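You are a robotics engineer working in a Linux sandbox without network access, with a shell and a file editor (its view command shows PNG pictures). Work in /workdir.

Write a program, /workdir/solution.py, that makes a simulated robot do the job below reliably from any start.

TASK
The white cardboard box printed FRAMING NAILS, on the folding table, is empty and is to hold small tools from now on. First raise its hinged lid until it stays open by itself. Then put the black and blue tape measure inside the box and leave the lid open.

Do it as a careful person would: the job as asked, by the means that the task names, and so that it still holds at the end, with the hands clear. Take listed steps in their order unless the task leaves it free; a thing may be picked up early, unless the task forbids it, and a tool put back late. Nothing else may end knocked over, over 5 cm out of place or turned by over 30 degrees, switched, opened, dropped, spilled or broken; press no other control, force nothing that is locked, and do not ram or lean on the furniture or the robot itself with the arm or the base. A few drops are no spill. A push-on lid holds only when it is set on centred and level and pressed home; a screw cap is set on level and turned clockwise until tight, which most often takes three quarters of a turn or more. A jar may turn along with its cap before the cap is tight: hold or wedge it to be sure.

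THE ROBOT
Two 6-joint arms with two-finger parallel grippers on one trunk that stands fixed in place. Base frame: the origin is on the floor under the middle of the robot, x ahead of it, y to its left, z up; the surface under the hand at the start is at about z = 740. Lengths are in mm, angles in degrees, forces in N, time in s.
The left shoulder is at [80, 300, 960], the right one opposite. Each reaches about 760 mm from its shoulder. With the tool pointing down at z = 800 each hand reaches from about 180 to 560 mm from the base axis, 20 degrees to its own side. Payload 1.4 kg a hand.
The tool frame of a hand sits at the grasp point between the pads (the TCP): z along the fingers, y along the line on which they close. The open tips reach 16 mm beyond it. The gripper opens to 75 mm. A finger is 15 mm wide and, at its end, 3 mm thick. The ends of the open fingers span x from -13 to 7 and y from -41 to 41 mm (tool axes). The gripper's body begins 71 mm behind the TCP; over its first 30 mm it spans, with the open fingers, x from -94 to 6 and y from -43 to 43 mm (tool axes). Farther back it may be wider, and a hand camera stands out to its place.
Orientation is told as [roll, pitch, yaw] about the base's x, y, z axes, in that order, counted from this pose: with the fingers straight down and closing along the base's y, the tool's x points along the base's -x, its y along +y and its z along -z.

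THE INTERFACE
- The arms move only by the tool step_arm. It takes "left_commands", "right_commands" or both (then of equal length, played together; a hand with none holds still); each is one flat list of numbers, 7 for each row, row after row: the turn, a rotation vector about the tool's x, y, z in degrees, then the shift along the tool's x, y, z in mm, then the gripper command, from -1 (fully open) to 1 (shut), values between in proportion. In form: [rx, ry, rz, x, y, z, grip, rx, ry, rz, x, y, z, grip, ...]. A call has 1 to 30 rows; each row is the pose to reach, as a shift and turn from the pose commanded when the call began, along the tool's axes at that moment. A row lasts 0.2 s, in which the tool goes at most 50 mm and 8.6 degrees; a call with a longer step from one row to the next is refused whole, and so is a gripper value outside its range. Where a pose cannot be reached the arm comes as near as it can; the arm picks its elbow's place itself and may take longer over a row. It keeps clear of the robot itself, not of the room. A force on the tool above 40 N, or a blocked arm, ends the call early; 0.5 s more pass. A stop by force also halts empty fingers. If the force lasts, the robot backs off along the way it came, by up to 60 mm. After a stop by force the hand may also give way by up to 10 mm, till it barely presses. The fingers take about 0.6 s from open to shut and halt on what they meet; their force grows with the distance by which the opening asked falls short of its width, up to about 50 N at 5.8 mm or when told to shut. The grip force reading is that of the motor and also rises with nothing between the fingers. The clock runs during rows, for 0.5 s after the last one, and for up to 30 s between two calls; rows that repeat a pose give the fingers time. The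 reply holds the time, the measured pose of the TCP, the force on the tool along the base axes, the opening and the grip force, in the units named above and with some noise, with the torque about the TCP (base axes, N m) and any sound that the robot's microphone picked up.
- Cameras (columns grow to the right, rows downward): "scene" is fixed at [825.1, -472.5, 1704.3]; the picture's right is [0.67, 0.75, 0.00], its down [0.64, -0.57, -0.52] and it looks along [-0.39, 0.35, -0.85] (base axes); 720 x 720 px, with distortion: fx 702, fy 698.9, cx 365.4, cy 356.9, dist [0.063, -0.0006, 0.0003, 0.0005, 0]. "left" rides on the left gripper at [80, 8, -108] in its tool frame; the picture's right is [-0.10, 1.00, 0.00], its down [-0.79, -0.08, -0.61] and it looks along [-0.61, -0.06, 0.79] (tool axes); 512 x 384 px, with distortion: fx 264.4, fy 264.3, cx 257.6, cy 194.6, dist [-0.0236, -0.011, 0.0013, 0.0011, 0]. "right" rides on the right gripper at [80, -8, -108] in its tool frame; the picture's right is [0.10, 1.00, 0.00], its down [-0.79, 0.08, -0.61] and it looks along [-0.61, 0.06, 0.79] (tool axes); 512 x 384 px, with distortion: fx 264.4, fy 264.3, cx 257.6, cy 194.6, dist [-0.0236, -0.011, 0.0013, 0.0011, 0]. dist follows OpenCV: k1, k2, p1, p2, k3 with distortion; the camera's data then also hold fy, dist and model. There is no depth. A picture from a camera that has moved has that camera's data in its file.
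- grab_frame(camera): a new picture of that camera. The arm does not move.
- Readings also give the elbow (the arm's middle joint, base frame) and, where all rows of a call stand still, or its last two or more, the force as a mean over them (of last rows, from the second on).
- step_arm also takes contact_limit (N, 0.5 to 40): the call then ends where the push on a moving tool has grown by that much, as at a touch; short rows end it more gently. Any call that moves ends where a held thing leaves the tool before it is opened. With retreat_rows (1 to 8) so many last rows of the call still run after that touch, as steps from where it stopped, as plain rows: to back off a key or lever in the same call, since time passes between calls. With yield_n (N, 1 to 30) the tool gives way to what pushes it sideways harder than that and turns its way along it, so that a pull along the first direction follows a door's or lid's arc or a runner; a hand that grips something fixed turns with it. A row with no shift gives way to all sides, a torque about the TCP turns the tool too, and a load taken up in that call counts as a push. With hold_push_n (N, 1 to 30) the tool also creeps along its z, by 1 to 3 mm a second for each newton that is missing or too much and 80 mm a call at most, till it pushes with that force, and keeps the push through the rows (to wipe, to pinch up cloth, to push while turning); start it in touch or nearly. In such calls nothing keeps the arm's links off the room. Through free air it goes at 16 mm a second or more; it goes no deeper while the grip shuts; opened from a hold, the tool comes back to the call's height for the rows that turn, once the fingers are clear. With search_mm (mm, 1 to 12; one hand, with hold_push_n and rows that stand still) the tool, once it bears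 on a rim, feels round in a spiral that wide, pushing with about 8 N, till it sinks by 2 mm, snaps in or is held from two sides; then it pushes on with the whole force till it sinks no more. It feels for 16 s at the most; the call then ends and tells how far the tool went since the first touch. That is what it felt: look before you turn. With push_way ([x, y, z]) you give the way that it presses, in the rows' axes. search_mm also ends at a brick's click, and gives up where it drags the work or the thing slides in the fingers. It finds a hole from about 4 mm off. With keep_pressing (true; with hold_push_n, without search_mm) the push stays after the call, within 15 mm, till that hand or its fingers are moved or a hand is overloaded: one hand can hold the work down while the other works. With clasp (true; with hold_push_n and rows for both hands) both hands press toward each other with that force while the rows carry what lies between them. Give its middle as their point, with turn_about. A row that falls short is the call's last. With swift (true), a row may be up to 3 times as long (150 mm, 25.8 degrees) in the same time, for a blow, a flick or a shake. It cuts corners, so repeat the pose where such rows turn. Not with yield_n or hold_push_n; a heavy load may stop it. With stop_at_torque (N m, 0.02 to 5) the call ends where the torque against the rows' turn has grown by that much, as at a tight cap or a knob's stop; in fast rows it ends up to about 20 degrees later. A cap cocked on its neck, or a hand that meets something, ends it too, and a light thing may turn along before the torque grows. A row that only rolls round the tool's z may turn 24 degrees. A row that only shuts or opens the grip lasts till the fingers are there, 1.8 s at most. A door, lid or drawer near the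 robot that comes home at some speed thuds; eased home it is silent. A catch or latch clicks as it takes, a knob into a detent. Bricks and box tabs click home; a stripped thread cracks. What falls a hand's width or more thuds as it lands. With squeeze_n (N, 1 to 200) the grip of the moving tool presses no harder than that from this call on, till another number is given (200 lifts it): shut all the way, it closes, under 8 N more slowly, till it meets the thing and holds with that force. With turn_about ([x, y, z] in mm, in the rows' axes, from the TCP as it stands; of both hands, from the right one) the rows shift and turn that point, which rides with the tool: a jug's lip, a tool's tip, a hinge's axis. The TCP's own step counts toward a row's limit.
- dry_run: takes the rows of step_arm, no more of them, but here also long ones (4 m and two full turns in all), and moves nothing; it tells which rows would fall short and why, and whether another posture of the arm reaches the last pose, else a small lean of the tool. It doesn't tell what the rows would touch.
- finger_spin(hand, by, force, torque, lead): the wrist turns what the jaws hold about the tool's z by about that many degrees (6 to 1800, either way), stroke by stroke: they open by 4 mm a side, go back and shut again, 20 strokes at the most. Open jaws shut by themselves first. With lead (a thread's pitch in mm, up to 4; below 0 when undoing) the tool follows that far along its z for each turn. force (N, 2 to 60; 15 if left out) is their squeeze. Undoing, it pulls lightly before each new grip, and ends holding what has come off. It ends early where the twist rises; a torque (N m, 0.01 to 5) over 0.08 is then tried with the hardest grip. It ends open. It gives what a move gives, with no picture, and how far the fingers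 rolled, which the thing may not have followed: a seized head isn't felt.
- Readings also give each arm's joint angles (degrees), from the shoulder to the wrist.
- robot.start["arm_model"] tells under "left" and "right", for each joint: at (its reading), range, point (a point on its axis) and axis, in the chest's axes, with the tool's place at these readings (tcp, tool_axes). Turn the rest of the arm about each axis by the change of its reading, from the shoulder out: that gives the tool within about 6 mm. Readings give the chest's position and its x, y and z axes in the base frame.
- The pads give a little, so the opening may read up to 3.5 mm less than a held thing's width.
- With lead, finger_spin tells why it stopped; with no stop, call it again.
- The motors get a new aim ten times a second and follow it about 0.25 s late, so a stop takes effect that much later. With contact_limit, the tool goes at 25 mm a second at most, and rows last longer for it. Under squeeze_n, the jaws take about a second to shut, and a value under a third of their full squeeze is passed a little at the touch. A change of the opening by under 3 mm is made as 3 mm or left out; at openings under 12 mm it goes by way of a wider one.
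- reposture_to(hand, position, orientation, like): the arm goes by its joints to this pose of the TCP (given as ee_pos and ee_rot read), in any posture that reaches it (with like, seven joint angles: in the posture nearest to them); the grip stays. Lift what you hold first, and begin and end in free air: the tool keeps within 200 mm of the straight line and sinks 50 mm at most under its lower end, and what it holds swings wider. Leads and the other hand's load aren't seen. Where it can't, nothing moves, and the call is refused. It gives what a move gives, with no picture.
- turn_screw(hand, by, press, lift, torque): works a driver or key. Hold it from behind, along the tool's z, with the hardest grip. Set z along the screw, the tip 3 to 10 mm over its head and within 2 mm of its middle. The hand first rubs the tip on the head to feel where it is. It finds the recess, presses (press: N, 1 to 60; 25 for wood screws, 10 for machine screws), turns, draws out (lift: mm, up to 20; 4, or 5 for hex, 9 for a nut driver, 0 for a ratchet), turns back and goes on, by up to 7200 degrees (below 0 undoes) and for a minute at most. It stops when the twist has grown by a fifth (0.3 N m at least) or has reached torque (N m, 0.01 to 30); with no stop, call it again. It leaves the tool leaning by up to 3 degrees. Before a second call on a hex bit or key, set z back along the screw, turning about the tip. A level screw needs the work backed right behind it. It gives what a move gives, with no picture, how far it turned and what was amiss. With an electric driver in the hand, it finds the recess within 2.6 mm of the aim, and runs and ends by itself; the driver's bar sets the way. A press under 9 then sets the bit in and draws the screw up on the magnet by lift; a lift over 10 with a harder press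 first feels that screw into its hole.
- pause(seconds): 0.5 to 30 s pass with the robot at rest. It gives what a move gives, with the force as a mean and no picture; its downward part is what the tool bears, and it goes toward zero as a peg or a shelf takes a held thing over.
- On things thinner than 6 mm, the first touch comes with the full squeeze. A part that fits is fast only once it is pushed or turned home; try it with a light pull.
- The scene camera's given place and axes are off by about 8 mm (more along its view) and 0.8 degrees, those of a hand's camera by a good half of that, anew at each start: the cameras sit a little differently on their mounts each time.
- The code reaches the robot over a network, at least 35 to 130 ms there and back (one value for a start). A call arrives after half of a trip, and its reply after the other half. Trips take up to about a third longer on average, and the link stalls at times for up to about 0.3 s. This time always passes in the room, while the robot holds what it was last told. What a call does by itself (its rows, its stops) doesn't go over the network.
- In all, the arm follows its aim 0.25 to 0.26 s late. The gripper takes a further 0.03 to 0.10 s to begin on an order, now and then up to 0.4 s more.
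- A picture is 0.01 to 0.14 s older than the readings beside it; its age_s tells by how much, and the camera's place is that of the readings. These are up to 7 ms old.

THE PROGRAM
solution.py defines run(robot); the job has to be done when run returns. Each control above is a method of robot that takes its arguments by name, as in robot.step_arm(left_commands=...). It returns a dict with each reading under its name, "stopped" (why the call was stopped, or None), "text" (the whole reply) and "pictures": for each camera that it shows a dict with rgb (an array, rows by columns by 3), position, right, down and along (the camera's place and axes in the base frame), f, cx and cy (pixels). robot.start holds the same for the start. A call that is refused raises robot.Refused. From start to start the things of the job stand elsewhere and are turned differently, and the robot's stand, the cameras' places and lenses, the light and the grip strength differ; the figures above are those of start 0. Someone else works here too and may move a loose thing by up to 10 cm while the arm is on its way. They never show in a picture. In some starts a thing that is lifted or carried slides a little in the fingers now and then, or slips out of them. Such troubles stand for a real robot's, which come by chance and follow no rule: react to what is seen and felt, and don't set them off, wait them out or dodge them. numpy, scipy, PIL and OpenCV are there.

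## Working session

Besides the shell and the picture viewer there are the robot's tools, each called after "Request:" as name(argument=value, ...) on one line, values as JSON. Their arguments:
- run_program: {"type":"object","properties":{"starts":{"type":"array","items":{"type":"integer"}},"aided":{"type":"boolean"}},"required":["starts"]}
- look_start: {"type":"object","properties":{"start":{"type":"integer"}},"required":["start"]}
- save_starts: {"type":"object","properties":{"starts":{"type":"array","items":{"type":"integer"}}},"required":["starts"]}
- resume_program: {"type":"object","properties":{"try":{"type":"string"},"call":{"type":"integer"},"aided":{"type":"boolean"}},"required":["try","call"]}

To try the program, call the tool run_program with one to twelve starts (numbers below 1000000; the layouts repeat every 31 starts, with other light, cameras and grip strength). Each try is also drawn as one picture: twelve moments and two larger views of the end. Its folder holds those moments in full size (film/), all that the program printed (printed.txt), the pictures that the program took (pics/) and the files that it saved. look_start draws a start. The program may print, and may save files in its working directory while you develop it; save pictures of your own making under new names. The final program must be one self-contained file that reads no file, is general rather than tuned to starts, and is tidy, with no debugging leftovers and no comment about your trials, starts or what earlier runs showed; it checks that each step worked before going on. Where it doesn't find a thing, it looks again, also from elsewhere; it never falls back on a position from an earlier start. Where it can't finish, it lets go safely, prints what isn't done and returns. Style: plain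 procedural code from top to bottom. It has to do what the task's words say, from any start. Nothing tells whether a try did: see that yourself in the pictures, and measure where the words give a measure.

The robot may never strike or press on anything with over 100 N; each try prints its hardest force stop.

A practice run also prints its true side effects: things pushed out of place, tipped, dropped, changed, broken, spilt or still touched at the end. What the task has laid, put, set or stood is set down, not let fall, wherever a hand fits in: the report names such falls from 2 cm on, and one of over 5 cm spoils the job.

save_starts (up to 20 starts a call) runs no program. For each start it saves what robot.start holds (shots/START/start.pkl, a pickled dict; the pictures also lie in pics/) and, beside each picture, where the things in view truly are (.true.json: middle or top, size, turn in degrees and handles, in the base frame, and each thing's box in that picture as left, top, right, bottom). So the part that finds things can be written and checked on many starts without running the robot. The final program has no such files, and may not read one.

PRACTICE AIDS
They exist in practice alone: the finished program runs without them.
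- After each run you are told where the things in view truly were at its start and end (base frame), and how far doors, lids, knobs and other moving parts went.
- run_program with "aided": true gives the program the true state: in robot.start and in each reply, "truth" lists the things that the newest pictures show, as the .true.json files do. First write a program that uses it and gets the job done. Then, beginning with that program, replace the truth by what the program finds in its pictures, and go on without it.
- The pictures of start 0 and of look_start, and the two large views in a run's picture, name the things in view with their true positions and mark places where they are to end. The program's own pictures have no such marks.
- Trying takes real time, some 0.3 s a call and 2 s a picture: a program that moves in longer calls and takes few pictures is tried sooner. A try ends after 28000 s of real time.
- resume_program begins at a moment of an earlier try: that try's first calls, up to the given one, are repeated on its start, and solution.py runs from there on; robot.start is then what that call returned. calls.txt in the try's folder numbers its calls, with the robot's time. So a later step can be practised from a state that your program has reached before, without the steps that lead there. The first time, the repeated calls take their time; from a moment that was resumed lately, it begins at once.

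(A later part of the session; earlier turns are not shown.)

```bash
cd /workdir && sed -n '361,625p' solution.py; echo ......; awk '/^def plan_view/{f=1} f&&/^# -+ moving/{exit} f' solution.py | sed -n '20,200p'
```

```text
        return lid_surprise(values[3], before) - edge_match(picture, field, box_at(values), in_front).sum()

    def refined(places):
        return best_fit(misfit, [[*place, lid] for place in places for lid in LID_ANGLES], [2, 2, 1, 1.5])

    stayed, moved = refined([[*box_middle(before)[:2], before['yaw']]]), refined(rim_guesses(picture, before, span))
    box = box_at(moved[1] if moved[0] < stayed[0] - 12 else stayed[1])
    return box if shows_box(edge_match(picture, field, box, in_front)) else None


def read_open_box_from_hand(picture, before):
    """The box with the angle of its lid if a hand's camera, which is aimed only roughly, shows it where it was."""
    middle, coarse, fine = box_middle(before), edge_field(picture['rgb'], 2.5), edge_field(picture['rgb'])

    def match(values, field):
        aim, orbit = Rotation.from_rotvec([values[:3], [*values[3:5], 0]], degrees=True).as_matrix()
        view = dict(picture, position=middle + orbit @ (picture['position'] - middle) * (1 + values[5] / 100),
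                    **{name: orbit @ aim @ picture[name] for name in ('right', 'down', 'along')})
        return edge_match(view, field, dict(before, lid=max(values[6], LID_AJAR)), [])

    def misfit(values, field):
        return (values[3:6] ** 2).sum() / 12 + lid_surprise(values[6], before) - match(values, field).sum()

    def refined(start, field, step):
        return best_fit(lambda values: misfit(values, field), [np.r_[start[:6], lid] for lid in LID_ANGLES],
                        [step] * 3 + [2 * step] * 4)

    aims = grid(np.arange(-9, 10, 1.5), np.arange(-9, 10, 1.5), range(-6, 7, 3)) @ camera_axes(picture).T
    starts = sorted((np.r_[aim, 0, 0, 0, before['lid']] for aim in aims), key=lambda v: misfit(v, coarse))[:8]
    _, best = min((refined(refined(start, coarse, 1.5)[1], fine, 0.6) for start in starts), key=lambda fit: fit[0])
    return dict(before, lid=best[6]) if shows_box(match(best, fine)) and np.linalg.norm(best[:3]) < 10 else None


def find_shut_box(picture, near, span):
    """The box, found by the lettering on its shut or barely raised lid within span of a point, or None."""
    guess = search_lettering(picture, near, span, np.arange(0, 360, 5))
    count, origin, axes = fit_lettering(picture, guess['at'], lid_axes(guess), 15)
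    lid, yaw = np.degrees([np.arctan2(axes[2, 1], axes[2, 2]), np.arctan2(axes[1, 0], axes[0, 0])])
    # An open lid seen from behind also fits as its own mirror image, which slopes down or floats over the box.
    if count < 25 or lid < -9 or abs(origin[2] - TABLE - BOX_HEIGHT) > 50:
        return None
    lid = lid if lid > 8 else 0.0
    centre = turn(Z, yaw) @ turn(X, lid) @ [0, BOX_DEPTH / 2, LID_THICKNESS]
    pixel = project(picture, origin + axes @ [0, BOX_DEPTH / 2, LID_THICKNESS])
    return {'at': point_at_height(picture, pixel, TABLE + BOX_HEIGHT + centre[2]) - centre, 'yaw': yaw, 'lid': lid}


def find_box(picture, before, in_front):
    """The box as the picture shows it, or None; before is how it was last seen, if it was."""
    if not before:
        return find_shut_box(picture, TABLE_MIDDLE, 450)
    return find_shut_box(picture, box_middle(before), 130) or find_open_box(picture, before, 130, in_front)


def box_has_moved(before, now):
    shift = np.linalg.norm(box_middle(now) - box_middle(before))
    return shift > 12 or angle_between(box_axes(now), box_axes(before)) > 6


# ---------------------------------------------------------------- finding the tape measure

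# The tape measure's frame sits in its middle: x toward the button's end, y through it, z up from its flat foot.
TAPE_HALF = np.array([35.0, 15.0, 34.0])
STANCES = [(np.eye(3), TAPE_HALF[2]), (turn(X, 90), TAPE_HALF[1]), (turn(X, -90), TAPE_HALF[1])]


def round_about_y(radius, degrees, y=0.0):
    """Points on a circle round the tape measure's y axis."""
    return turn(-Y, degrees) @ [radius, y, 0]


CASE_PROFILE = np.vstack([round_about_y(34.5, np.arange(0, 181, 15)),
                          [[-34.5, 0, -11], [-34.5, 0, -22], [-34.5, 0, -32], [-33, 0, -34], [-16, 0, -34], [0, 0, -34],
                           [16, 0, -34], [33, 0, -34], [34.5, 0, -32], [34.5, 0, -22], [34.5, 0, -11], [34.5, 0, 0]]])
CASE_NORMALS = np.cross(Y, np.gradient(CASE_PROFILE, axis=0))


def tape_spots():
    """Spots on the tape measure, the ways they face, the areas they stand for and whether they are blue."""
    spots = [(round_about_y(37.5, 52 + a, y), round_about_y(1, 52 + 5 * a), 70, True)
             for a in (-9, 0, 9) for y in (-4, 4)]
    spots += [(round_about_y(21, a, -15), -Y, 100, True) for a in range(0, 360, 30)]
    spots += [(round_about_y(r, a, 15), Y, 90, True) for r in (16, 22) for a in (-30, 0, 30, 150, 180, 210)]
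    for side in (1, -1):
        spots += [(round_about_y(34.5, a, 8 * side), round_about_y(1, a), 170, False)
                  for a in (-20, 0, 20, *range(85, 210, 20))]
        spots += [(round_about_y(31, a, 14 * side), side * Y, 100, False) for a in (0, 30, 90, 135, 180, 210, 330)]
        spots += [(round_about_y(38, a, 14 * side), side * Y, 300, False) for a in (225, 315)]
    return [np.array(column) for column in zip(*spots)]


SPOTS, SPOT_NORMALS, SPOT_AREAS, SPOT_BLUE = tape_spots()
# The edges of the blue discs on its sides, which stand out a little and show when it is seen edge-on.
RIMS = np.vstack([round_about_y(25, np.arange(-40, 221, 20), y) for y in (-17, 17)])
DISC_RADIUS, BAND_HALF_WIDTH = 27.0, 11.0


def against_table(picture):
    """The picture's red, green and blue as shares of those of the lit table."""
    rgb = cv2.GaussianBlur(picture['rgb'].astype(np.float32), (0, 0), 0.7)
    spots = project(picture, grid(range(150, 800, 10), range(-500, 500, 10), [TABLE]))
    colours = rgb[tuple(spots[in_picture(picture, spots)].astype(int).T[::-1])]
    colours = colours if len(colours) > 100 else rgb.reshape(-1, 3)
    return np.moveaxis(rgb / colours[colours[:, 1] >= np.percentile(colours[:, 1], 70)].mean(0), -1, 0)


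def tape_cues(picture):
    """For each pixel how light it is, how blue, and how much it looks like a thin blue line."""
    red, green, blue = against_table(picture) + 0.03
    excess = (blue - np.maximum(red, green)) / (blue + 0.08)
    line = np.minimum(cv2.morphologyEx(excess, cv2.MORPH_TOPHAT, np.ones((11, 11))) / 0.18, excess / 0.13)
    return np.log(red), np.clip((excess - 0.1) / 0.2, 0, 1), np.clip(line, 0, 1)


def tape_match(picture, cues, places, axes, gap):
    """For each pose of the tape measure, the evidence of its outline, blue and black, and the most there could be."""
    light, blue, line = cues
    view = np.einsum('ni,nij->nj', picture['position'] - places, axes)
    distance = np.linalg.norm(view, axis=1, keepdims=True)
    pixel = distance / picture['f']
    near_side = np.where(view[:, 1:2] > 0, 1, -1)
    outline = CASE_PROFILE - (near_side * np.sign(view @ CASE_NORMALS.T) * 14.7)[..., None] * Y
    corners = project(picture, places[:, None] + outline @ inverse(axes))
    edges = np.diff(corners, axis=1)
    lengths = np.linalg.norm(edges, axis=-1) + 1e-6
    outward = edges[..., ::-1] * [1, -1] * (near_side * gap / pixel / lengths)[..., None]
    middles = corners[:, :-1] + edges / 2
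    contrast = np.clip(sample(light, middles + outward) - sample(light, middles - outward), 0, 0.5) / 0.5
    spots = project(picture, places[:, None] + SPOTS @ inverse(axes))
    areas = np.maximum(view @ SPOT_NORMALS.T / distance, 0) * SPOT_AREAS
    blueness = sample(blue, spots)
    blackness = np.clip(-0.45 - sample(light, spots), 0, 0.4) / 0.4 * (1 - blueness)
    edge_on = np.clip(1.5 - 5 * np.abs(view[:, 1:2]) / distance, 0, 1) * np.clip(2 - pixel, 0, 1)
    rims = edge_on * np.clip(view @ (RIMS * [1, 0, 1]).T / distance / 25 + 0.3, 0, 1) / 18
    line = cv2.dilate(line, np.ones((2 * int(0.5 * gap / pixel.mean()) + 1,) * 2))
    weights = [lengths * pixel / 230, np.c_[areas * SPOT_BLUE / 1000, rims], areas * ~SPOT_BLUE / 2500]
    seen = [contrast * in_picture(picture, middles, 6),
            np.c_[blueness, sample(line, project(picture, places[:, None] + RIMS @ inverse(axes)))], blackness]
    return np.stack([(w * s).sum(1) for w, s in zip(weights, seen)], 1), np.stack([w.sum(1) for w in weights], 1)


def face_match(picture, blue, places, axes, gap):
    """For each pose of a lying tape measure, how well its blue disc and the label or belt clip across that fit."""
    side = np.sign(axes[0, 2, 1])

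    def blueness(inward):
        rim = round_about_y(DISC_RADIUS - inward, np.arange(0, 360, 18), 16 * side)
        band = grid((-15, -9, -3, 3, 9, 15), [17.5 + 1.5 * side], np.array([-1, 1]) * (BAND_HALF_WIDTH + inward))
        spots = np.vstack([rim, band[:, ::-1] if side > 0 else band * [1, -1, 1]])
        return sample(blue, project(picture, places[:, None] + spots @ inverse(axes))).mean(1)

    return 2 * (blueness(gap) - blueness(-gap)) - 0.6


def dark_spots_with_blue(picture, cues, near, span, height):
    """The few places within span of a point where the picture is dark and has a little blue, the likeliest first."""
    light, blue, _ = cues
    steps = np.arange(-span, span + 1, 4.0)
    plane = np.stack([*np.meshgrid(near[0] + steps, near[1] + steps), np.full((len(steps),) * 2, height)], -1)
    pixels = project(picture, plane)
    dark_near, blue_near = (cv2.GaussianBlur(sample(part, pixels), (0, 0), 5)
                            for part in (np.clip(-0.6 - light, 0, 0.4), blue))
    likely = dark_near * np.minimum(blue_near, 0.3 - 0.3 * blue_near)
    peaks = (likely == cv2.dilate(likely, np.ones((15, 15)))) & (likely > 0.001)
    return plane[peaks][np.argsort(-likely[peaks], kind='stable')[:8], :2]


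# The search from coarse to fine: shifts, turns, shifts toward the camera, and the width in which an edge is sought.
TAPE_SEARCH = [(range(-42, 43, 7), range(0, 360, 20), (-14, 0, 14, 28), 5),
               ((-3.5, 0, 3.5), (-10, -5, 0, 5, 10), (-7, 0, 7), 3),
               ((-1.5, 0, 1.5), (-3, 0, 3), (-4, 0, 4), 2),
               ((-0.7, 0, 0.7), (-1.5, 0, 1.5), (-2, 0, 2), 1.6)]


def find_tape(picture, near, span, ground=TABLE, ruled_out=(), expected=None):
    """The tape measure's pose within span of a point, or None; a pose like the expected one needs less evidence.

    From close by, its size in the picture also counts toward its distance.
    """
    cues = tape_cues(picture)
    peaks = dark_spots_with_blue(picture, cues, near, span, ground + 35)
    best = (0.55, None)
    sight = picture['position'] - near
    give = np.clip(1.5 * np.linalg.norm(sight[:2]) / sight[2], 1, 3) if sight[2] < 320 else 0
    for stance, height in STANCES if len(peaks) else ():
        tries = np.c_[peaks, np.zeros((len(peaks), 2))]
        for shifts, turns, nearer, gap in TAPE_SEARCH:
            tries = (tries[:, None] + grid(shifts, shifts, turns, nearer if give else [0])).reshape(-1, 4)
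            places, axes = np.c_[tries[:, :2], np.full(len(tries), ground + height)], turn(Z, tries[:, 2]) @ stance
            sight = picture['position'] - places
            places += sight * give * tries[:, 3:] / np.linalg.norm(sight, axis=1, keepdims=True)
            found, possible = tape_match(picture, cues, places, axes, gap)
            scores = (found - possible * [0.25, 0.3, 0.6]).sum(1) - 8 * np.maximum(0.03 - found[:, 1], 0)
            scores -= (tries[:, 3] / 85) ** 2
            if height < TAPE_HALF[2]:
                scores += face_match(picture, cues[1], places, axes, gap)
            for spot in ruled_out:
                scores -= 9 * (np.linalg.norm((places - spot)[:, :2], axis=1) < 45)
            if expected:
                alike = np.abs((axes * expected['axes']).sum(1)).min(1) > 0.94
                scores += 0.15 * alike * (np.linalg.norm(places - expected['at'], axis=1) < 50)
            tries = tries[np.argsort(-scores)[:60 if gap > 3 else 10]]
        k = scores.argmax()
        if scores[k] > best[0]:
            best = scores[k], {'at': places[k], 'axes': axes[k]}
    return best[1]


# ---------------------------------------------------------------- the arms

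DOWN = np.diag([-1.0, 1.0, -1.0])
SHOULDERS = {'left': np.array([60.0, 300.0, 960.0]), 'right': np.array([60.0, -300.0, 960.0])}
SHOULDER_OFFSET, UPPER_ARM, FOREARM, WRIST_LINK, FOREARM_CRANK = 20.0, 264.0, 252.3, 73.8, 13.8
WRIST_CENTRE = np.array([-43.2, 0.0, -166.8])
JOINT_LOW = np.array([-140, -88, 2, -88, -88, -118])
JOINT_HIGH = np.array([140, 118, 175, 88, 88, 118])
JOINT_FRICTION = np.array([0.15, 0.45, 0.3, 0.35, 0.27, 0.25])
FULL_OPENING = 75.0
FINGERTIP = np.array([0.0, 0.0, 16.0])

# Balls (x, y, z, radius) that cover the hand, in the tool frame; a finger's y counts from its pad.
FINGER_BALLS = np.array([[-2, 1, 10, 7], [-7, 2, -2, 11], [-6, 6, -19, 12], [-25, 3, -17, 10], [-9, 12, -40, 16],
                         [-38, 10, -39, 14], [-9, 16, -56, 16], [-45, 16, -57, 16], [-78, 16, -55, 16]], float)
BODY_BALLS = np.array([[-17, 26, -78, 23], [-17, -26, -78, 23], [-70, 26, -78, 25], [-70, -26, -78, 25],
                       [-43, 0, -105, 33], [-43, 0, -140, 32], [-43, 0, -170, 34], [5, 0, -118, 10],
                       [25, 0, -118, 10], [45, 0, -118, 10], [65, 0, -119, 11], [92, 0, -121, 23]], float)
HELD_BALL = [0, 0, 8, 48]
FINGER_COUNT = 2 * len(FINGER_BALLS)
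CAMERA_BALLS = slice(FINGER_COUNT + 8, FINGER_COUNT + len(BODY_BALLS))
WRIST_BALLS = slice(FINGER_COUNT + len(BODY_BALLS), FINGER_COUNT + len(BODY_BALLS) + 5)


def other_hand(hand):
    return HANDS[1 - HANDS.index(hand)]


def joints_for(hand, position, axes):
    """Joint angles for tool poses, and how many degrees of room the tightest joint has left."""
    wrist = position + axes @ WRIST_CENTRE - SHOULDERS[hand]
    swing = np.arctan2(wrist[..., 1], wrist[..., 0])
    local = inverse(turn(Z, np.degrees(swing))) @ axes
    side = np.arcsin(np.clip(local[..., 1, 2], -1, 1))
    pitch = np.arctan2(local[..., 0, 2], local[..., 2, 2]) % (2 * np.pi)
    roll = np.arctan2(local[..., 1, 0], local[..., 1, 1])
    out = np.hypot(wrist[..., 0], wrist[..., 1]) - SHOULDER_OFFSET - WRIST_LINK * np.sin(pitch)
    up = wrist[..., 2] - WRIST_LINK * np.cos(pitch)
    bend = np.arccos(np.clip((out ** 2 + up ** 2 - UPPER_ARM ** 2 - FOREARM ** 2) / (2 * UPPER_ARM * FOREARM), -1, 1))
    lean = np.arctan2(out, up) - np.arctan2(FOREARM * np.sin(bend), UPPER_ARM + FOREARM * np.cos(bend))
    joints = np.degrees(np.stack([swing, lean, bend, pitch - lean - bend, side, roll], -1))
    joints += [0, 0, FOREARM_CRANK, -FOREARM_CRANK, 0, 0]
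    stretch_left = (UPPER_ARM + FOREARM - np.hypot(out, up)) / 2
    return joints, np.minimum(np.minimum(joints - JOINT_LOW, JOINT_HIGH - joints).min(-1), stretch_left)


def arm_frames(hand, joints):
    """The tool's pose at the joint angles, and the centres of balls that cover the arm behind the hand."""
    swing = turn(Z, joints[..., 0])
    pitches = np.cumsum(joints[..., 1:4], -1) - [0, FOREARM_CRANK, 0]
    upper, fore, link = (swing @ turn(Y, pitches[..., k]) for k in range(3))
    shoulder = SHOULDERS[hand] + SHOULDER_OFFSET * swing[..., 0]
    elbow = shoulder + UPPER_ARM * upper[..., 2]
    knuckle = elbow + FOREARM * fore[..., 2]
    wrist = knuckle + WRIST_LINK * link[..., 2]
    axes = link @ turn(-X, joints[..., 4]) @ turn(Z, joints[..., 5])
    centres = [wrist - 62 * link[..., 0], knuckle] + [knuckle + (elbow - knuckle) * k / 5 for k in range(1, 6)]
......

# ---------------------------------------------------------------- tall things on the table

def robot_cover(world, picture):
    """The part of the picture that the robot itself, or the box, fills."""
    solids = STAND + [block(box_middle(world['box']) - 42 * Z, [125, 90, 45], box_axes(world['box']))]
    rows, columns = picture['rgb'].shape[:2]
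    pixels = grid(range(2, rows, 4), range(2, columns, 4))[:, ::-1]
    rays = sight_lines(picture, pixels)
    covered = hidden(picture['position'] + 2000 * rays, picture['position'], solids)
    for hand in HANDS:
        centres, radii = whole_arm(hand, joints_for(hand, *picture['poses'][hand])[0])
        centres = centres - picture['position']
        ahead, apart = rays @ centres.T, np.linalg.norm(centres, axis=1)
        covered |= ((apart ** 2 - ahead ** 2 < (radii + 0.012 * apart) ** 2) & (ahead > 0) & (apart > 75)).any(1)
    return cv2.resize(covered.reshape(rows // 4, -1).astype(np.float32), (columns, rows))


def map_tall_things(world, pictures):
    """For the tall black things and the tall blue ones, their top and how far each cell of the table is from them.

    One stands where the pictures show its colour all the way up from the table.
    """
    columns = CELLS[:, :, None] + np.arange(15, 195, 16)[:, None] * Z
    counts = 0
    for picture in pictures:
        red, green, blue = against_table(picture) + 0.03
        bluish = (blue > 1.1 * red) & (green > 0.3)
        foreign = (blue > 1.1 * red) | (green < 0.22) | ((green < 0.4) & (blue > 0.83 * red))
        pixels = project(picture, columns)
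        seen = in_picture(picture, pixels) & (sample(robot_cover(world, picture), pixels) < 0.1)
        masks = [cv2.GaussianBlur(mask.astype(np.float32), (0, 0), 2) for mask in (bluish, foreign, ~foreign)]
        counts = counts + np.array([(seen * sample(mask, pixels)).sum(-1) for mask in masks])
    bluish, filled, free = counts
    known = [box_middle(world['box'])] + ([world['tape']['at']] if world['tape'] else [])
    tall = (filled > 6) & (filled > 2.5 * free) & (CELLS[..., 0] > 280)
    tall &= gaps(CELLS, 0, [block(at, [0, 0, 100]) for at in known]) > 110
    tall = cv2.morphologyEx(tall.astype(np.uint8), cv2.MORPH_OPEN, np.ones((3, 3), np.uint8)) > 0
    maps = []
    for height, cells in ((BLACK_CLUTTER, tall), (BLUE_CLUTTER, tall & (bluish > 0.25 * filled))):
        if cells.any():
            distances = CELL_SIZE * cv2.distanceTransform((~cells).astype(np.uint8), cv2.DIST_L2, 5)
            maps.append((TABLE + height, np.maximum(distances - 8, 0)))
    return maps


def bare_spots(world, picture):
    """Spots between the arms where the picture shows nothing but table, or where the tape measure stands now."""
    red, green, blue = against_table(picture) + 0.03
    light = cv2.GaussianBlur(np.log(green), (0, 0), 1.5)
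    steep = np.hypot(*np.gradient(light)) * picture['f'] / np.linalg.norm(picture['position'] - TABLE_MIDDLE) > 0.03
    odd = steep | (green < 0.35) | (blue > 1.15 * red) | (blue < 0.75 * red) | (robot_cover(world, picture) > 0.1)
    spots = grid(range(280, 561, 35), range(-210, 281, 35), [TABLE])
    patches = spots[:, None] + grid(range(-60, 61, 6), range(-60, 61, 6), [0])
    pixels = project(picture, patches)
    odd = (sample(odd.astype(np.float32), pixels) > 0.5) | ~in_picture(picture, pixels)
    box, tape = world['box'], tape_blocks(world['tape'])
    odd |= hidden(patches, picture['position'], box_blocks(box))
    if tape:
        odd &= ~hidden(patches, picture['position'], tape) & (gaps(patches, 0, tape) > 25)
    keep_free = [block(box_middle(box), [BOX_HALF_LENGTH, BOX_DEPTH / 2, 100], box_axes(box))]
    if not lid_is_open(box):
        keep_free.append(block(box['at'] + box_axes(box) @ [0, TAB_END + 50, -BOX_HEIGHT], [0, 0, 0], rounding=60))
    cost = odd.mean(1) + (gaps(spots, 0, keep_free) < 70)
    order = np.argsort(cost)[:30]
    return spots[order[cost[order] < 0.08]]
```

Request:
run_program(starts=[600,601,602,603,604,605,606,607,608,609,610])

```text
start 600: the program ran to its end; ended at 105 s after 48 calls; force stops 0; side effects: none; picture: runs/041_start600/film.png
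truly, at the start (base frame, mm): framing nail box lid middle [535.0, -199.0, 826.0], turned to -0.0 degrees (shut 0.0, open 125.0); tape measure middle [431.0, 134.0, 773.0], turned 43.0 degrees; framing nail box middle [534.0, -200.0, 782.0], turned 142.0 degrees; hammer middle [565.0, 170.0, 756.0], turned 94.0 degrees; battery charger middle [375.0, 520.0, 779.0], turned 98.0 degrees; blue water beaker middle [675.0, 190.0, 870.0], turned 90.0 degrees; battery pack middle [539.0, 553.0, 766.0], turned 110.0 degrees; black tool case lid middle [618.0, -605.0, 933.0], turned to -0.0 degrees (shut 0.0, open 115.0); black tool case middle [615.0, -605.0, 832.0], turned 87.0 degrees; ear defenders middle [690.0, 500.0, 781.0], turned 170.0 degrees
truly, at the end (base frame, mm): framing nail box lid middle [457.0, -300.0, 895.0], turned to 120.6 degrees (shut 0.0, open 125.0); tape measure middle [516.0, -203.0, 776.0], turned -42.0 degrees; battery charger middle [375.0, 520.0, 779.0], turned 98.0 degrees; battery pack middle [539.0, 553.0, 766.0], turned 110.0 degrees; black tool case lid middle [618.0, -605.0, 933.0], turned to -0.0 degrees (shut 0.0, open 115.0)
truly, parts that move: framing nail box lid turns from 0 (shut) to 125 (open) degrees: -0 at the start, -0 to 120.6 on the way, 120.6 at the end; black tool case lid turns from 0 (shut) to 115 (open) degrees: -0 at the start, -0 to -0 on the way, -0 at the end; short lag screw tub lid turns from 0 (shut) to 115 (open) degrees: -0 at the start, -0 to -0 on the way, -0 at the end; long lag screw tub lid turns from 0 (shut) to 115 (open) degrees: -0 at the start, -0 to -0 on the way, -0 at the end
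The lid is open and the tape measure is in the box.

start 601: the program ran to its end; ended at 95 s after 46 calls; force stops 0; side effects: none; picture: runs/041_start601/film.png
truly, at the start (base frame, mm): framing nail box lid middle [463.0, -254.0, 826.0], turned to -0.0 degrees (shut 0.0, open 125.0); tape measure middle [342.0, 9.0, 773.0], turned 134.0 degrees; framing nail box middle [462.0, -252.0, 782.0], turned 18.0 degrees; hammer middle [565.0, 170.0, 756.0], turned 94.0 degrees; battery charger middle [375.0, 520.0, 779.0], turned 98.0 degrees; blue water beaker middle [675.0, 190.0, 870.0], turned 90.0 degrees; battery pack middle [539.0, 553.0, 766.0], turned 110.0 degrees; black tool case lid middle [618.0, -605.0, 933.0], turned to -0.0 degrees (shut 0.0, open 115.0); black tool case middle [615.0, -605.0, 832.0], turned 87.0 degrees; ear defenders middle [690.0, 500.0, 781.0], turned 170.0 degrees
truly, at the end (base frame, mm): framing nail box lid middle [425.0, -136.0, 898.0], turned to 116.3 degrees (shut 0.0, open 125.0); tape measure middle [443.0, -243.0, 776.0], turned -71.0 degrees; framing nail box inside top [464.0, -247.0, 743.0], turned 19.0 degrees; battery charger middle [375.0, 520.0, 779.0], turned 98.0 degrees; black tool case lid middle [618.0, -605.0, 933.0], turned to -0.0 degrees (shut 0.0, open 115.0); framing nail box middle [464.0, -247.0, 782.0], turned 19.0 degrees; battery pack middle [539.0, 553.0, 766.0], turned 110.0 degrees
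truly, parts that move: framing nail box lid turns from 0 (shut) to 125 (open) degrees: -0 at the start, -0 to 116.3 on the way, 116.3 at the end; black tool case lid turns from 0 (shut) to 115 (open) degrees: -0 at the start, -0 to -0 on the way, -0 at the end
The lid is open and the tape measure is in the box.

start 602: the program ran to its end; ended at 94 s after 47 calls; force stops 0; side effects: none; picture: runs/041_start602/film.png
truly, at the start (base frame, mm): framing nail box lid middle [474.0, -105.0, 826.0], turned to -0.0 degrees (shut 0.0, open 125.0); tape measure middle [343.0, 59.0, 773.0], turned -104.0 degrees; hammer middle [565.0, 170.0, 756.0], turned 94.0 degrees; framing nail box middle [474.0, -103.0, 782.0], turned 3.0 degrees; battery charger middle [375.0, 520.0, 779.0], turned 98.0 degrees; blue water beaker middle [675.0, 190.0, 870.0], turned 90.0 degrees; battery pack middle [539.0, 553.0, 766.0], turned 110.0 degrees; black tool case middle [615.0, -605.0, 832.0], turned 87.0 degrees; ear defenders middle [690.0, 500.0, 781.0], turned 170.0 degrees
truly, at the end (base frame, mm): framing nail box lid middle [466.0, 19.0, 896.0], turned to 119.2 degrees (shut 0.0, open 125.0); tape measure middle [408.0, -107.0, 776.0], turned 177.0 degrees; framing nail box inside top [474.0, -102.0, 743.0], turned 4.0 degrees; battery charger middle [375.0, 520.0, 779.0], turned 98.0 degrees; black tool case lid middle [618.0, -605.0, 933.0], turned to -0.0 degrees (shut 0.0, open 115.0); battery pack middle [539.0, 553.0, 766.0], turned 110.0 degrees; black tool case middle [615.0, -605.0, 832.0], turned 87.0 degrees
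truly, parts that move: framing nail box lid turns from 0 (shut) to 125 (open) degrees: -0 at the start, -0 to 119.2 on the way, 119.2 at the end; black tool case lid turns from 0 (shut) to 115 (open) degrees: -0 at the start, -0 to -0 on the way, -0 at the end; short lag screw tub lid turns from 0 (shut) to 115 (open) degrees: -0 at the start, -0 to -0 on the way, -0 at the end
The lid is open and the tape measure is in the box.

start 603: the program ran to its end; ended at 103 s after 49 calls; force stops 0; side effects: none; picture: runs/041_start603/film.png
truly, at the start (base frame, mm): framing nail box lid middle [538.0, -190.0, 826.0], turned to -0.0 degrees (shut 0.0, open 125.0); tape measure middle [303.0, 141.0, 773.0], turned 129.0 degrees; framing nail box middle [539.0, -189.0, 782.0], turned -28.0 degrees; hammer middle [565.0, 170.0, 756.0], turned 94.0 degrees; battery charger middle [375.0, 520.0, 779.0], turned 98.0 degrees; blue water beaker middle [675.0, 190.0, 870.0], turned 90.0 degrees; battery pack middle [539.0, 553.0, 766.0], turned 110.0 degrees; black tool case lid middle [618.0, -605.0, 933.0], turned to -0.0 degrees (shut 0.0, open 115.0); black tool case middle [615.0, -605.0, 832.0], turned 87.0 degrees; ear defenders middle [690.0, 500.0, 781.0], turned 170.0 degrees
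truly, at the end (base frame, mm): framing nail box lid middle [597.0, -81.0, 895.0], turned to 119.9 degrees (shut 0.0, open 125.0); tape measure middle [543.0, -172.0, 776.0], turned 73.0 degrees; battery charger middle [375.0, 520.0, 779.0], turned 98.0 degrees; black tool case lid middle [618.0, -605.0, 933.0], turned to -0.0 degrees (shut 0.0, open 115.0); battery pack middle [539.0, 553.0, 766.0], turned 110.0 degrees
truly, parts that move: framing nail box lid turns from 0 (shut) to 125 (open) degrees: -0 at the start, -0 to 119.9 on the way, 119.9 at the end; black tool case lid turns from 0 (shut) to 115 (open) degrees: -0 at the start, -0 to -0 on the way, -0 at the end; short lag screw tub lid turns from 0 (shut) to 115 (open) degrees: -0 at the start, -0 to -0 on the way, -0 at the end; long lag screw tub lid turns from 0 (shut) to 115 (open) degrees: -0 at the start, -0 to -0 on the way, -0 at the end
The lid is open and the tape measure is in the box.

start 604: the program ran to its end; ended at 100 s after 50 calls; force stops 0; side effects: none; picture: runs/041_start604/film.png
truly, at the start (base frame, mm): framing nail box lid middle [383.0, -260.0, 826.0], turned to -0.0 degrees (shut 0.0, open 125.0); tape measure middle [397.0, -94.0, 773.0], turned -79.0 degrees; framing nail box middle [383.0, -262.0, 782.0], turned -162.0 degrees; battery charger middle [375.0, 470.0, 779.0], turned 98.0 degrees; hammer middle [565.0, 120.0, 756.0], turned 94.0 degrees; battery pack middle [539.0, 503.0, 766.0], turned 110.0 degrees; blue water beaker middle [675.0, 140.0, 870.0], turned 90.0 degrees; ear defenders middle [690.0, 450.0, 781.0], turned 170.0 degrees; black tool case middle [615.0, -655.0, 832.0], turned 87.0 degrees
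truly, at the end (base frame, mm): framing nail box lid middle [420.0, -376.0, 896.0], turned to 118.0 degrees (shut 0.0, open 125.0); tape measure middle [397.0, -251.0, 776.0], turned 102.0 degrees; battery charger middle [375.0, 470.0, 779.0], turned 98.0 degrees; framing nail box middle [383.0, -262.0, 782.0], turned -162.0 degrees; battery pack middle [539.0, 503.0, 766.0], turned 110.0 degrees; black tool case lid middle [618.0, -655.0, 933.0], turned to -0.0 degrees (shut 0.0, open 115.0)
truly, parts that move: framing nail box lid turns from 0 (shut) to 125 (open) degrees: -0 at the start, -0 to 118 on the way, 118 at the end; black tool case lid turns from 0 (shut) to 115 (open) degrees: -0 at the start, -0 to -0 on the way, -0 at the end
The lid is open and the tape measure is in the box.

start 605: the program ran to its end; ended at 87 s after 44 calls; force stops 0; side effects: none; picture: runs/041_start605/film.png
truly, at the start (base frame, mm): framing nail box lid middle [484.0, 139.0, 826.0], turned to -0.0 degrees (shut 0.0, open 125.0); tape measure middle [224.0, 311.0, 773.0], turned 93.0 degrees; framing nail box middle [484.0, 138.0, 782.0], turned -165.0 degrees; blue water beaker middle [343.0, 612.0, 870.0], turned 135.0 degrees; two-inch lag screw middle [621.0, 571.0, 831.0], turned 49.0 degrees; three-inch lag screw middle [620.0, 548.0, 750.0], turned 141.0 degrees; hammer middle [279.0, 520.0, 756.0], turned 139.0 degrees; short lag screw tub middle [651.0, 573.0, 856.0], turned 132.0 degrees; two-inch lag screw middle [649.0, 565.0, 831.0], turned -136.0 degrees; short lag screw tub lid middle [654.0, 576.0, 897.0], turned to -0.0 degrees (shut 0.0, open 115.0); long lag screw tub lid middle [653.0, 576.0, 816.0], turned to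 -0.0 degrees (shut 0.0, open 115.0); three-inch lag screw middle [648.0, 560.0, 750.0], turned -37.0 degrees; long lag screw tub middle [651.0, 573.0, 775.0], turned 139.0 degrees; three-inch lag screw middle [661.0, 591.0, 750.0], turned -20.0 degrees; contractor bag box middle [774.0, 484.0, 800.0], turned 135.0 degrees
truly, at the end (base frame, mm): framing nail box lid middle [516.0, 19.0, 895.0], turned to 120.0 degrees (shut 0.0, open 125.0); tape measure middle [510.0, 131.0, 776.0], turned -75.0 degrees; framing nail box inside top [485.0, 137.0, 743.0], turned -165.0 degrees; blue water beaker middle [343.0, 612.0, 870.0], turned 135.0 degrees; hammer middle [279.0, 520.0, 756.0], turned 139.0 degrees
truly, parts that move: framing nail box lid turns from 0 (shut) to 125 (open) degrees: -0 at the start, -0 to 120 on the way, 120 at the end; short lag screw tub lid turns from 0 (shut) to 115 (open) degrees: -0 at the start, -0 to -0 on the way, -0 at the end; long lag screw tub lid turns from 0 (shut) to 115 (open) degrees: -0 at the start, -0 to -0 on the way, -0 at the end; black tool case lid turns from 0 (shut) to 115 (open) degrees: -0 at the start, -0 to -0 on the way, -0 at the end
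The lid is open and the tape measure is in the box.

start 606: the program ran to its end; ended at 161 s after 78 calls; force stops 0; side effects: none; picture: runs/041_start606/film.png
truly, at the start (base frame, mm): framing nail box lid middle [465.0, -186.0, 826.0], turned to -0.0 degrees (shut 0.0, open 125.0); tape measure middle [439.0, 174.0, 773.0], turned -97.0 degrees; framing nail box middle [465.0, -184.0, 782.0], turned 13.0 degrees; hammer middle [565.0, 170.0, 756.0], turned 94.0 degrees; battery charger middle [375.0, 520.0, 779.0], turned 98.0 degrees; blue water beaker middle [675.0, 190.0, 870.0], turned 90.0 degrees; battery pack middle [539.0, 553.0, 766.0], turned 110.0 degrees; black tool case lid middle [618.0, -605.0, 933.0], turned to -0.0 degrees (shut 0.0, open 115.0); black tool case middle [615.0, -605.0, 832.0], turned 87.0 degrees; ear defenders middle [690.0, 500.0, 781.0], turned 170.0 degrees
truly, at the end (base frame, mm): framing nail box lid middle [437.0, -57.0, 896.0], turned to 118.0 degrees (shut 0.0, open 125.0); tape measure middle [450.0, -158.0, 776.0], turned 106.0 degrees; framing nail box inside top [465.0, -173.0, 743.0], turned 14.0 degrees; battery charger middle [375.0, 520.0, 779.0], turned 98.0 degrees; battery pack middle [539.0, 553.0, 766.0], turned 110.0 degrees; black tool case lid middle [618.0, -605.0, 933.0], turned to -0.0 degrees (shut 0.0, open 115.0)
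truly, parts that move: framing nail box lid turns from 0 (shut) to 125 (open) degrees: -0 at the start, -0 to 118 on the way, 118 at the end; black tool case lid turns from 0 (shut) to 115 (open) degrees: -0 at the start, -0 to -0 on the way, -0 at the end; short lag screw tub lid turns from 0 (shut) to 115 (open) degrees: -0 at the start, -0 to -0 on the way, -0 at the end; long lag screw tub lid turns from 0 (shut) to 115 (open) degrees: -0 at the start, -0 to -0 on the way, -0 at the end
The lid is open and the tape measure is in the box.

start 607: the program ran to its end; ended at 117 s after 52 calls; force stops 0; side effects: none; picture: runs/041_start607/film.png
truly, at the start (base frame, mm): framing nail box lid middle [383.0, -89.0, 826.0], turned to -0.0 degrees (shut 0.0, open 125.0); tape measure middle [372.0, 211.0, 773.0], turned -160.0 degrees; hammer middle [565.0, 270.0, 756.0], turned 94.0 degrees; framing nail box middle [382.0, -90.0, 782.0], turned 114.0 degrees; blue water beaker middle [675.0, 290.0, 870.0], turned 90.0 degrees; black tool case lid middle [618.0, -505.0, 933.0], turned to -0.0 degrees (shut 0.0, open 115.0); black tool case middle [615.0, -505.0, 832.0], turned 87.0 degrees; battery charger middle [375.0, 620.0, 779.0], turned 98.0 degrees; battery pack middle [539.0, 653.0, 766.0], turned 110.0 degrees
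truly, at the end (base frame, mm): framing nail box lid middle [267.0, -143.0, 896.0], turned to 118.9 degrees (shut 0.0, open 125.0); tape measure middle [378.0, -78.0, 776.0], turned 104.0 degrees; lag screw case lid middle [588.0, -785.0, 1012.0], turned to -0.0 degrees (shut 0.0, open 115.0); lag screw case middle [585.0, -785.0, 963.0], turned 86.0 degrees; parts organiser lid middle [598.0, -820.0, 916.0], turned to -0.0 degrees (shut 0.0, open 115.0); framing nail box middle [378.0, -95.0, 782.0], turned 113.0 degrees; black tool case lid middle [618.0, -505.0, 933.0], turned to -0.0 degrees (shut 0.0, open 115.0); parts organiser middle [595.0, -820.0, 825.0], turned 93.0 degrees
truly, parts that move: framing nail box lid turns from 0 (shut) to 125 (open) degrees: -0 at the start, -0 to 118.9 on the way, 118.9 at the end; black tool case lid turns from 0 (shut) to 115 (open) degrees: -0 at the start, -0 to -0 on the way, -0 at the end; lag screw case lid turns from 0 (shut) to 115 (open) degrees: -0 at the start, -0 to -0 on the way, -0 at the end; parts organiser lid turns from 0 (shut) to 115 (open) degrees: -0 at the start, -0 to -0 on the way, -0 at the end; long lag screw tub lid turns from 0 (shut) to 115 (open) degrees: -0 at the start, -0 to -0 on the way, -0 at the end; short lag screw tub lid turns from 0 (shut) to 115 (open) degrees: -0 at the start, -0 to -0 on the way, -0 at the end
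The lid is open and the tape measure is in the box.

start 608: the program ran to its end; ended at 167 s after 74 calls; force stops 0; side effects: none; picture: runs/041_start608/film.png
truly, at the start (base frame, mm): framing nail box lid middle [426.0, -101.0, 826.0], turned to -0.0 degrees (shut 0.0, open 125.0); tape measure middle [438.0, 155.0, 773.0], turned 29.0 degrees; hammer middle [565.0, 220.0, 756.0], turned 94.0 degrees; framing nail box middle [427.0, -100.0, 782.0], turned -22.0 degrees; blue water beaker middle [675.0, 240.0, 870.0], turned 90.0 degrees; battery charger middle [375.0, 570.0, 779.0], turned 98.0 degrees; black tool case lid middle [618.0, -555.0, 933.0], turned to -0.0 degrees (shut 0.0, open 115.0); black tool case middle [615.0, -555.0, 832.0], turned 87.0 degrees; battery pack middle [539.0, 603.0, 766.0], turned 110.0 degrees; ear defenders middle [690.0, 550.0, 781.0], turned 170.0 degrees; level rest block middle [750.0, -555.0, 784.0], turned 91.0 degrees
truly, at the end (base frame, mm): framing nail box lid middle [474.0, 14.0, 895.0], turned to 120.4 degrees (shut 0.0, open 125.0); tape measure middle [430.0, -89.0, 776.0], turned -106.0 degrees; framing nail box inside top [427.0, -99.0, 743.0], turned -23.0 degrees; battery charger middle [375.0, 570.0, 779.0], turned 98.0 degrees; black tool case lid middle [618.0, -555.0, 933.0], turned to -0.0 degrees (shut 0.0, open 115.0); battery pack middle [539.0, 603.0, 766.0], turned 110.0 degrees; black tool case middle [615.0, -555.0, 832.0], turned 87.0 degrees
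truly, parts that move: framing nail box lid turns from 0 (shut) to 125 (open) degrees: -0 at the start, -0 to 120.4 on the way, 120.4 at the end; black tool case lid turns from 0 (shut) to 115 (open) degrees: -0 at the start, -0 to -0 on the way, -0 at the end; short lag screw tub lid turns from 0 (shut) to 115 (open) degrees: -0 at the start, -0 to -0 on the way, -0 at the end; long lag screw tub lid turns from 0 (shut) to 115 (open) degrees: -0 at the start, -0 to -0 on the way, -0 at the end
The lid is open and the tape measure is in the box.

start 609: the program ran to its end; ended at 191 s after 97 calls; force stops 0; side effects: none; picture: runs/041_start609/film.png
truly, at the start (base frame, mm): framing nail box lid middle [537.0, -201.0, 826.0], turned to -0.0 degrees (shut 0.0, open 125.0); tape measure middle [455.0, 136.0, 773.0], turned 70.0 degrees; framing nail box middle [537.0, -199.0, 782.0], turned 0.0 degrees; hammer middle [565.0, 170.0, 756.0], turned 94.0 degrees; battery charger middle [375.0, 520.0, 779.0], turned 98.0 degrees; blue water beaker middle [675.0, 190.0, 870.0], turned 90.0 degrees; battery pack middle [539.0, 553.0, 766.0], turned 110.0 degrees; black tool case lid middle [618.0, -605.0, 933.0], turned to -0.0 degrees (shut 0.0, open 115.0); black tool case middle [615.0, -605.0, 832.0], turned 87.0 degrees; ear defenders middle [690.0, 500.0, 781.0], turned 170.0 degrees
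truly, at the end (base frame, mm): framing nail box lid middle [538.0, -77.0, 896.0], turned to 118.5 degrees (shut 0.0, open 125.0); tape measure middle [539.0, -208.0, 759.0], turned 88.0 degrees; framing nail box inside top [539.0, -197.0, 743.0], turned 1.0 degrees; battery charger middle [375.0, 520.0, 779.0], turned 98.0 degrees; black tool case lid middle [618.0, -605.0, 933.0], turned to -0.0 degrees (shut 0.0, open 115.0); battery pack middle [539.0, 553.0, 766.0], turned 110.0 degrees
truly, parts that move: framing nail box lid turns from 0 (shut) to 125 (open) degrees: -0 at the start, -0 to 118.5 on the way, 118.5 at the end; black tool case lid turns from 0 (shut) to 115 (open) degrees: -0 at the start, -0 to -0 on the way, -0 at the end; short lag screw tub lid turns from 0 (shut) to 115 (open) degrees: -0 at the start, -0 to -0 on the way, -0 at the end; long lag screw tub lid turns from 0 (shut) to 115 (open) degrees: -0 at the start, -0 to -0 on the way, -0 at the end
The lid is open and the tape measure is in the box.

start 610: the program ran to its end; ended at 98 s after 49 calls; force stops 0; side effects: none; picture: runs/041_start610/film.png
truly, at the start (base frame, mm): framing nail box lid middle [466.0, -124.0, 826.0], turned to -0.0 degrees (shut 0.0, open 125.0); tape measure middle [659.0, 164.0, 773.0], turned 34.0 degrees; framing nail box middle [465.0, -126.0, 782.0], turned 156.0 degrees; black tool case middle [361.0, -580.0, 832.0], turned 42.0 degrees; spirit level middle [460.0, -672.0, 854.0], turned 46.0 degrees; level rest block middle [456.0, -675.0, 784.0], turned 46.0 degrees
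truly, at the end (base frame, mm): framing nail box lid middle [415.0, -241.0, 895.0], turned to 120.0 degrees (shut 0.0, open 125.0); tape measure middle [425.0, -109.0, 776.0], turned -58.0 degrees; framing nail box inside top [465.0, -129.0, 743.0], turned 156.0 degrees; black tool case lid middle [363.0, -582.0, 933.0], turned to -0.0 degrees (shut 0.0, open 115.0); black tool case middle [361.0, -580.0, 832.0], turned 42.0 degrees; lag screw case lid middle [143.0, -759.0, 1012.0], turned to -0.0 degrees (shut 0.0, open 115.0); lag screw case middle [141.0, -757.0, 963.0], turned 41.0 degrees; cordless drill chuck middle [337.0, -795.0, 950.0], turned to 0.0 degrees (shut 0.0, open 360.0); spirit level middle [460.0, -672.0, 854.0], turned 46.0 degrees; parts organiser lid middle [126.0, -790.0, 916.0], turned to -0.0 degrees (shut 0.0, open 115.0); parts organiser middle [124.0, -788.0, 825.0], turned 48.0 degrees
truly, parts that move: framing nail box lid turns from 0 (shut) to 125 (open) degrees: -0 at the start, -0 to 120 on the way, 120 at the end; black tool case lid turns from 0 (shut) to 115 (open) degrees: -0 at the start, -0 to -0 on the way, -0 at the end; lag screw case lid turns from 0 (shut) to 115 (open) degrees: -0 at the start, -0 to -0 on the way, -0 at the end; cordless drill chuck turns from 0 (shut) to 360 (open) degrees: 0 at the start, 0 to 0 on the way, 0 at the end; parts organiser lid turns from 0 (shut) to 115 (open) degrees: -0 at the start, -0 to -0 on the way, -0 at the end
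The lid is open and the tape measure is in the box.
```

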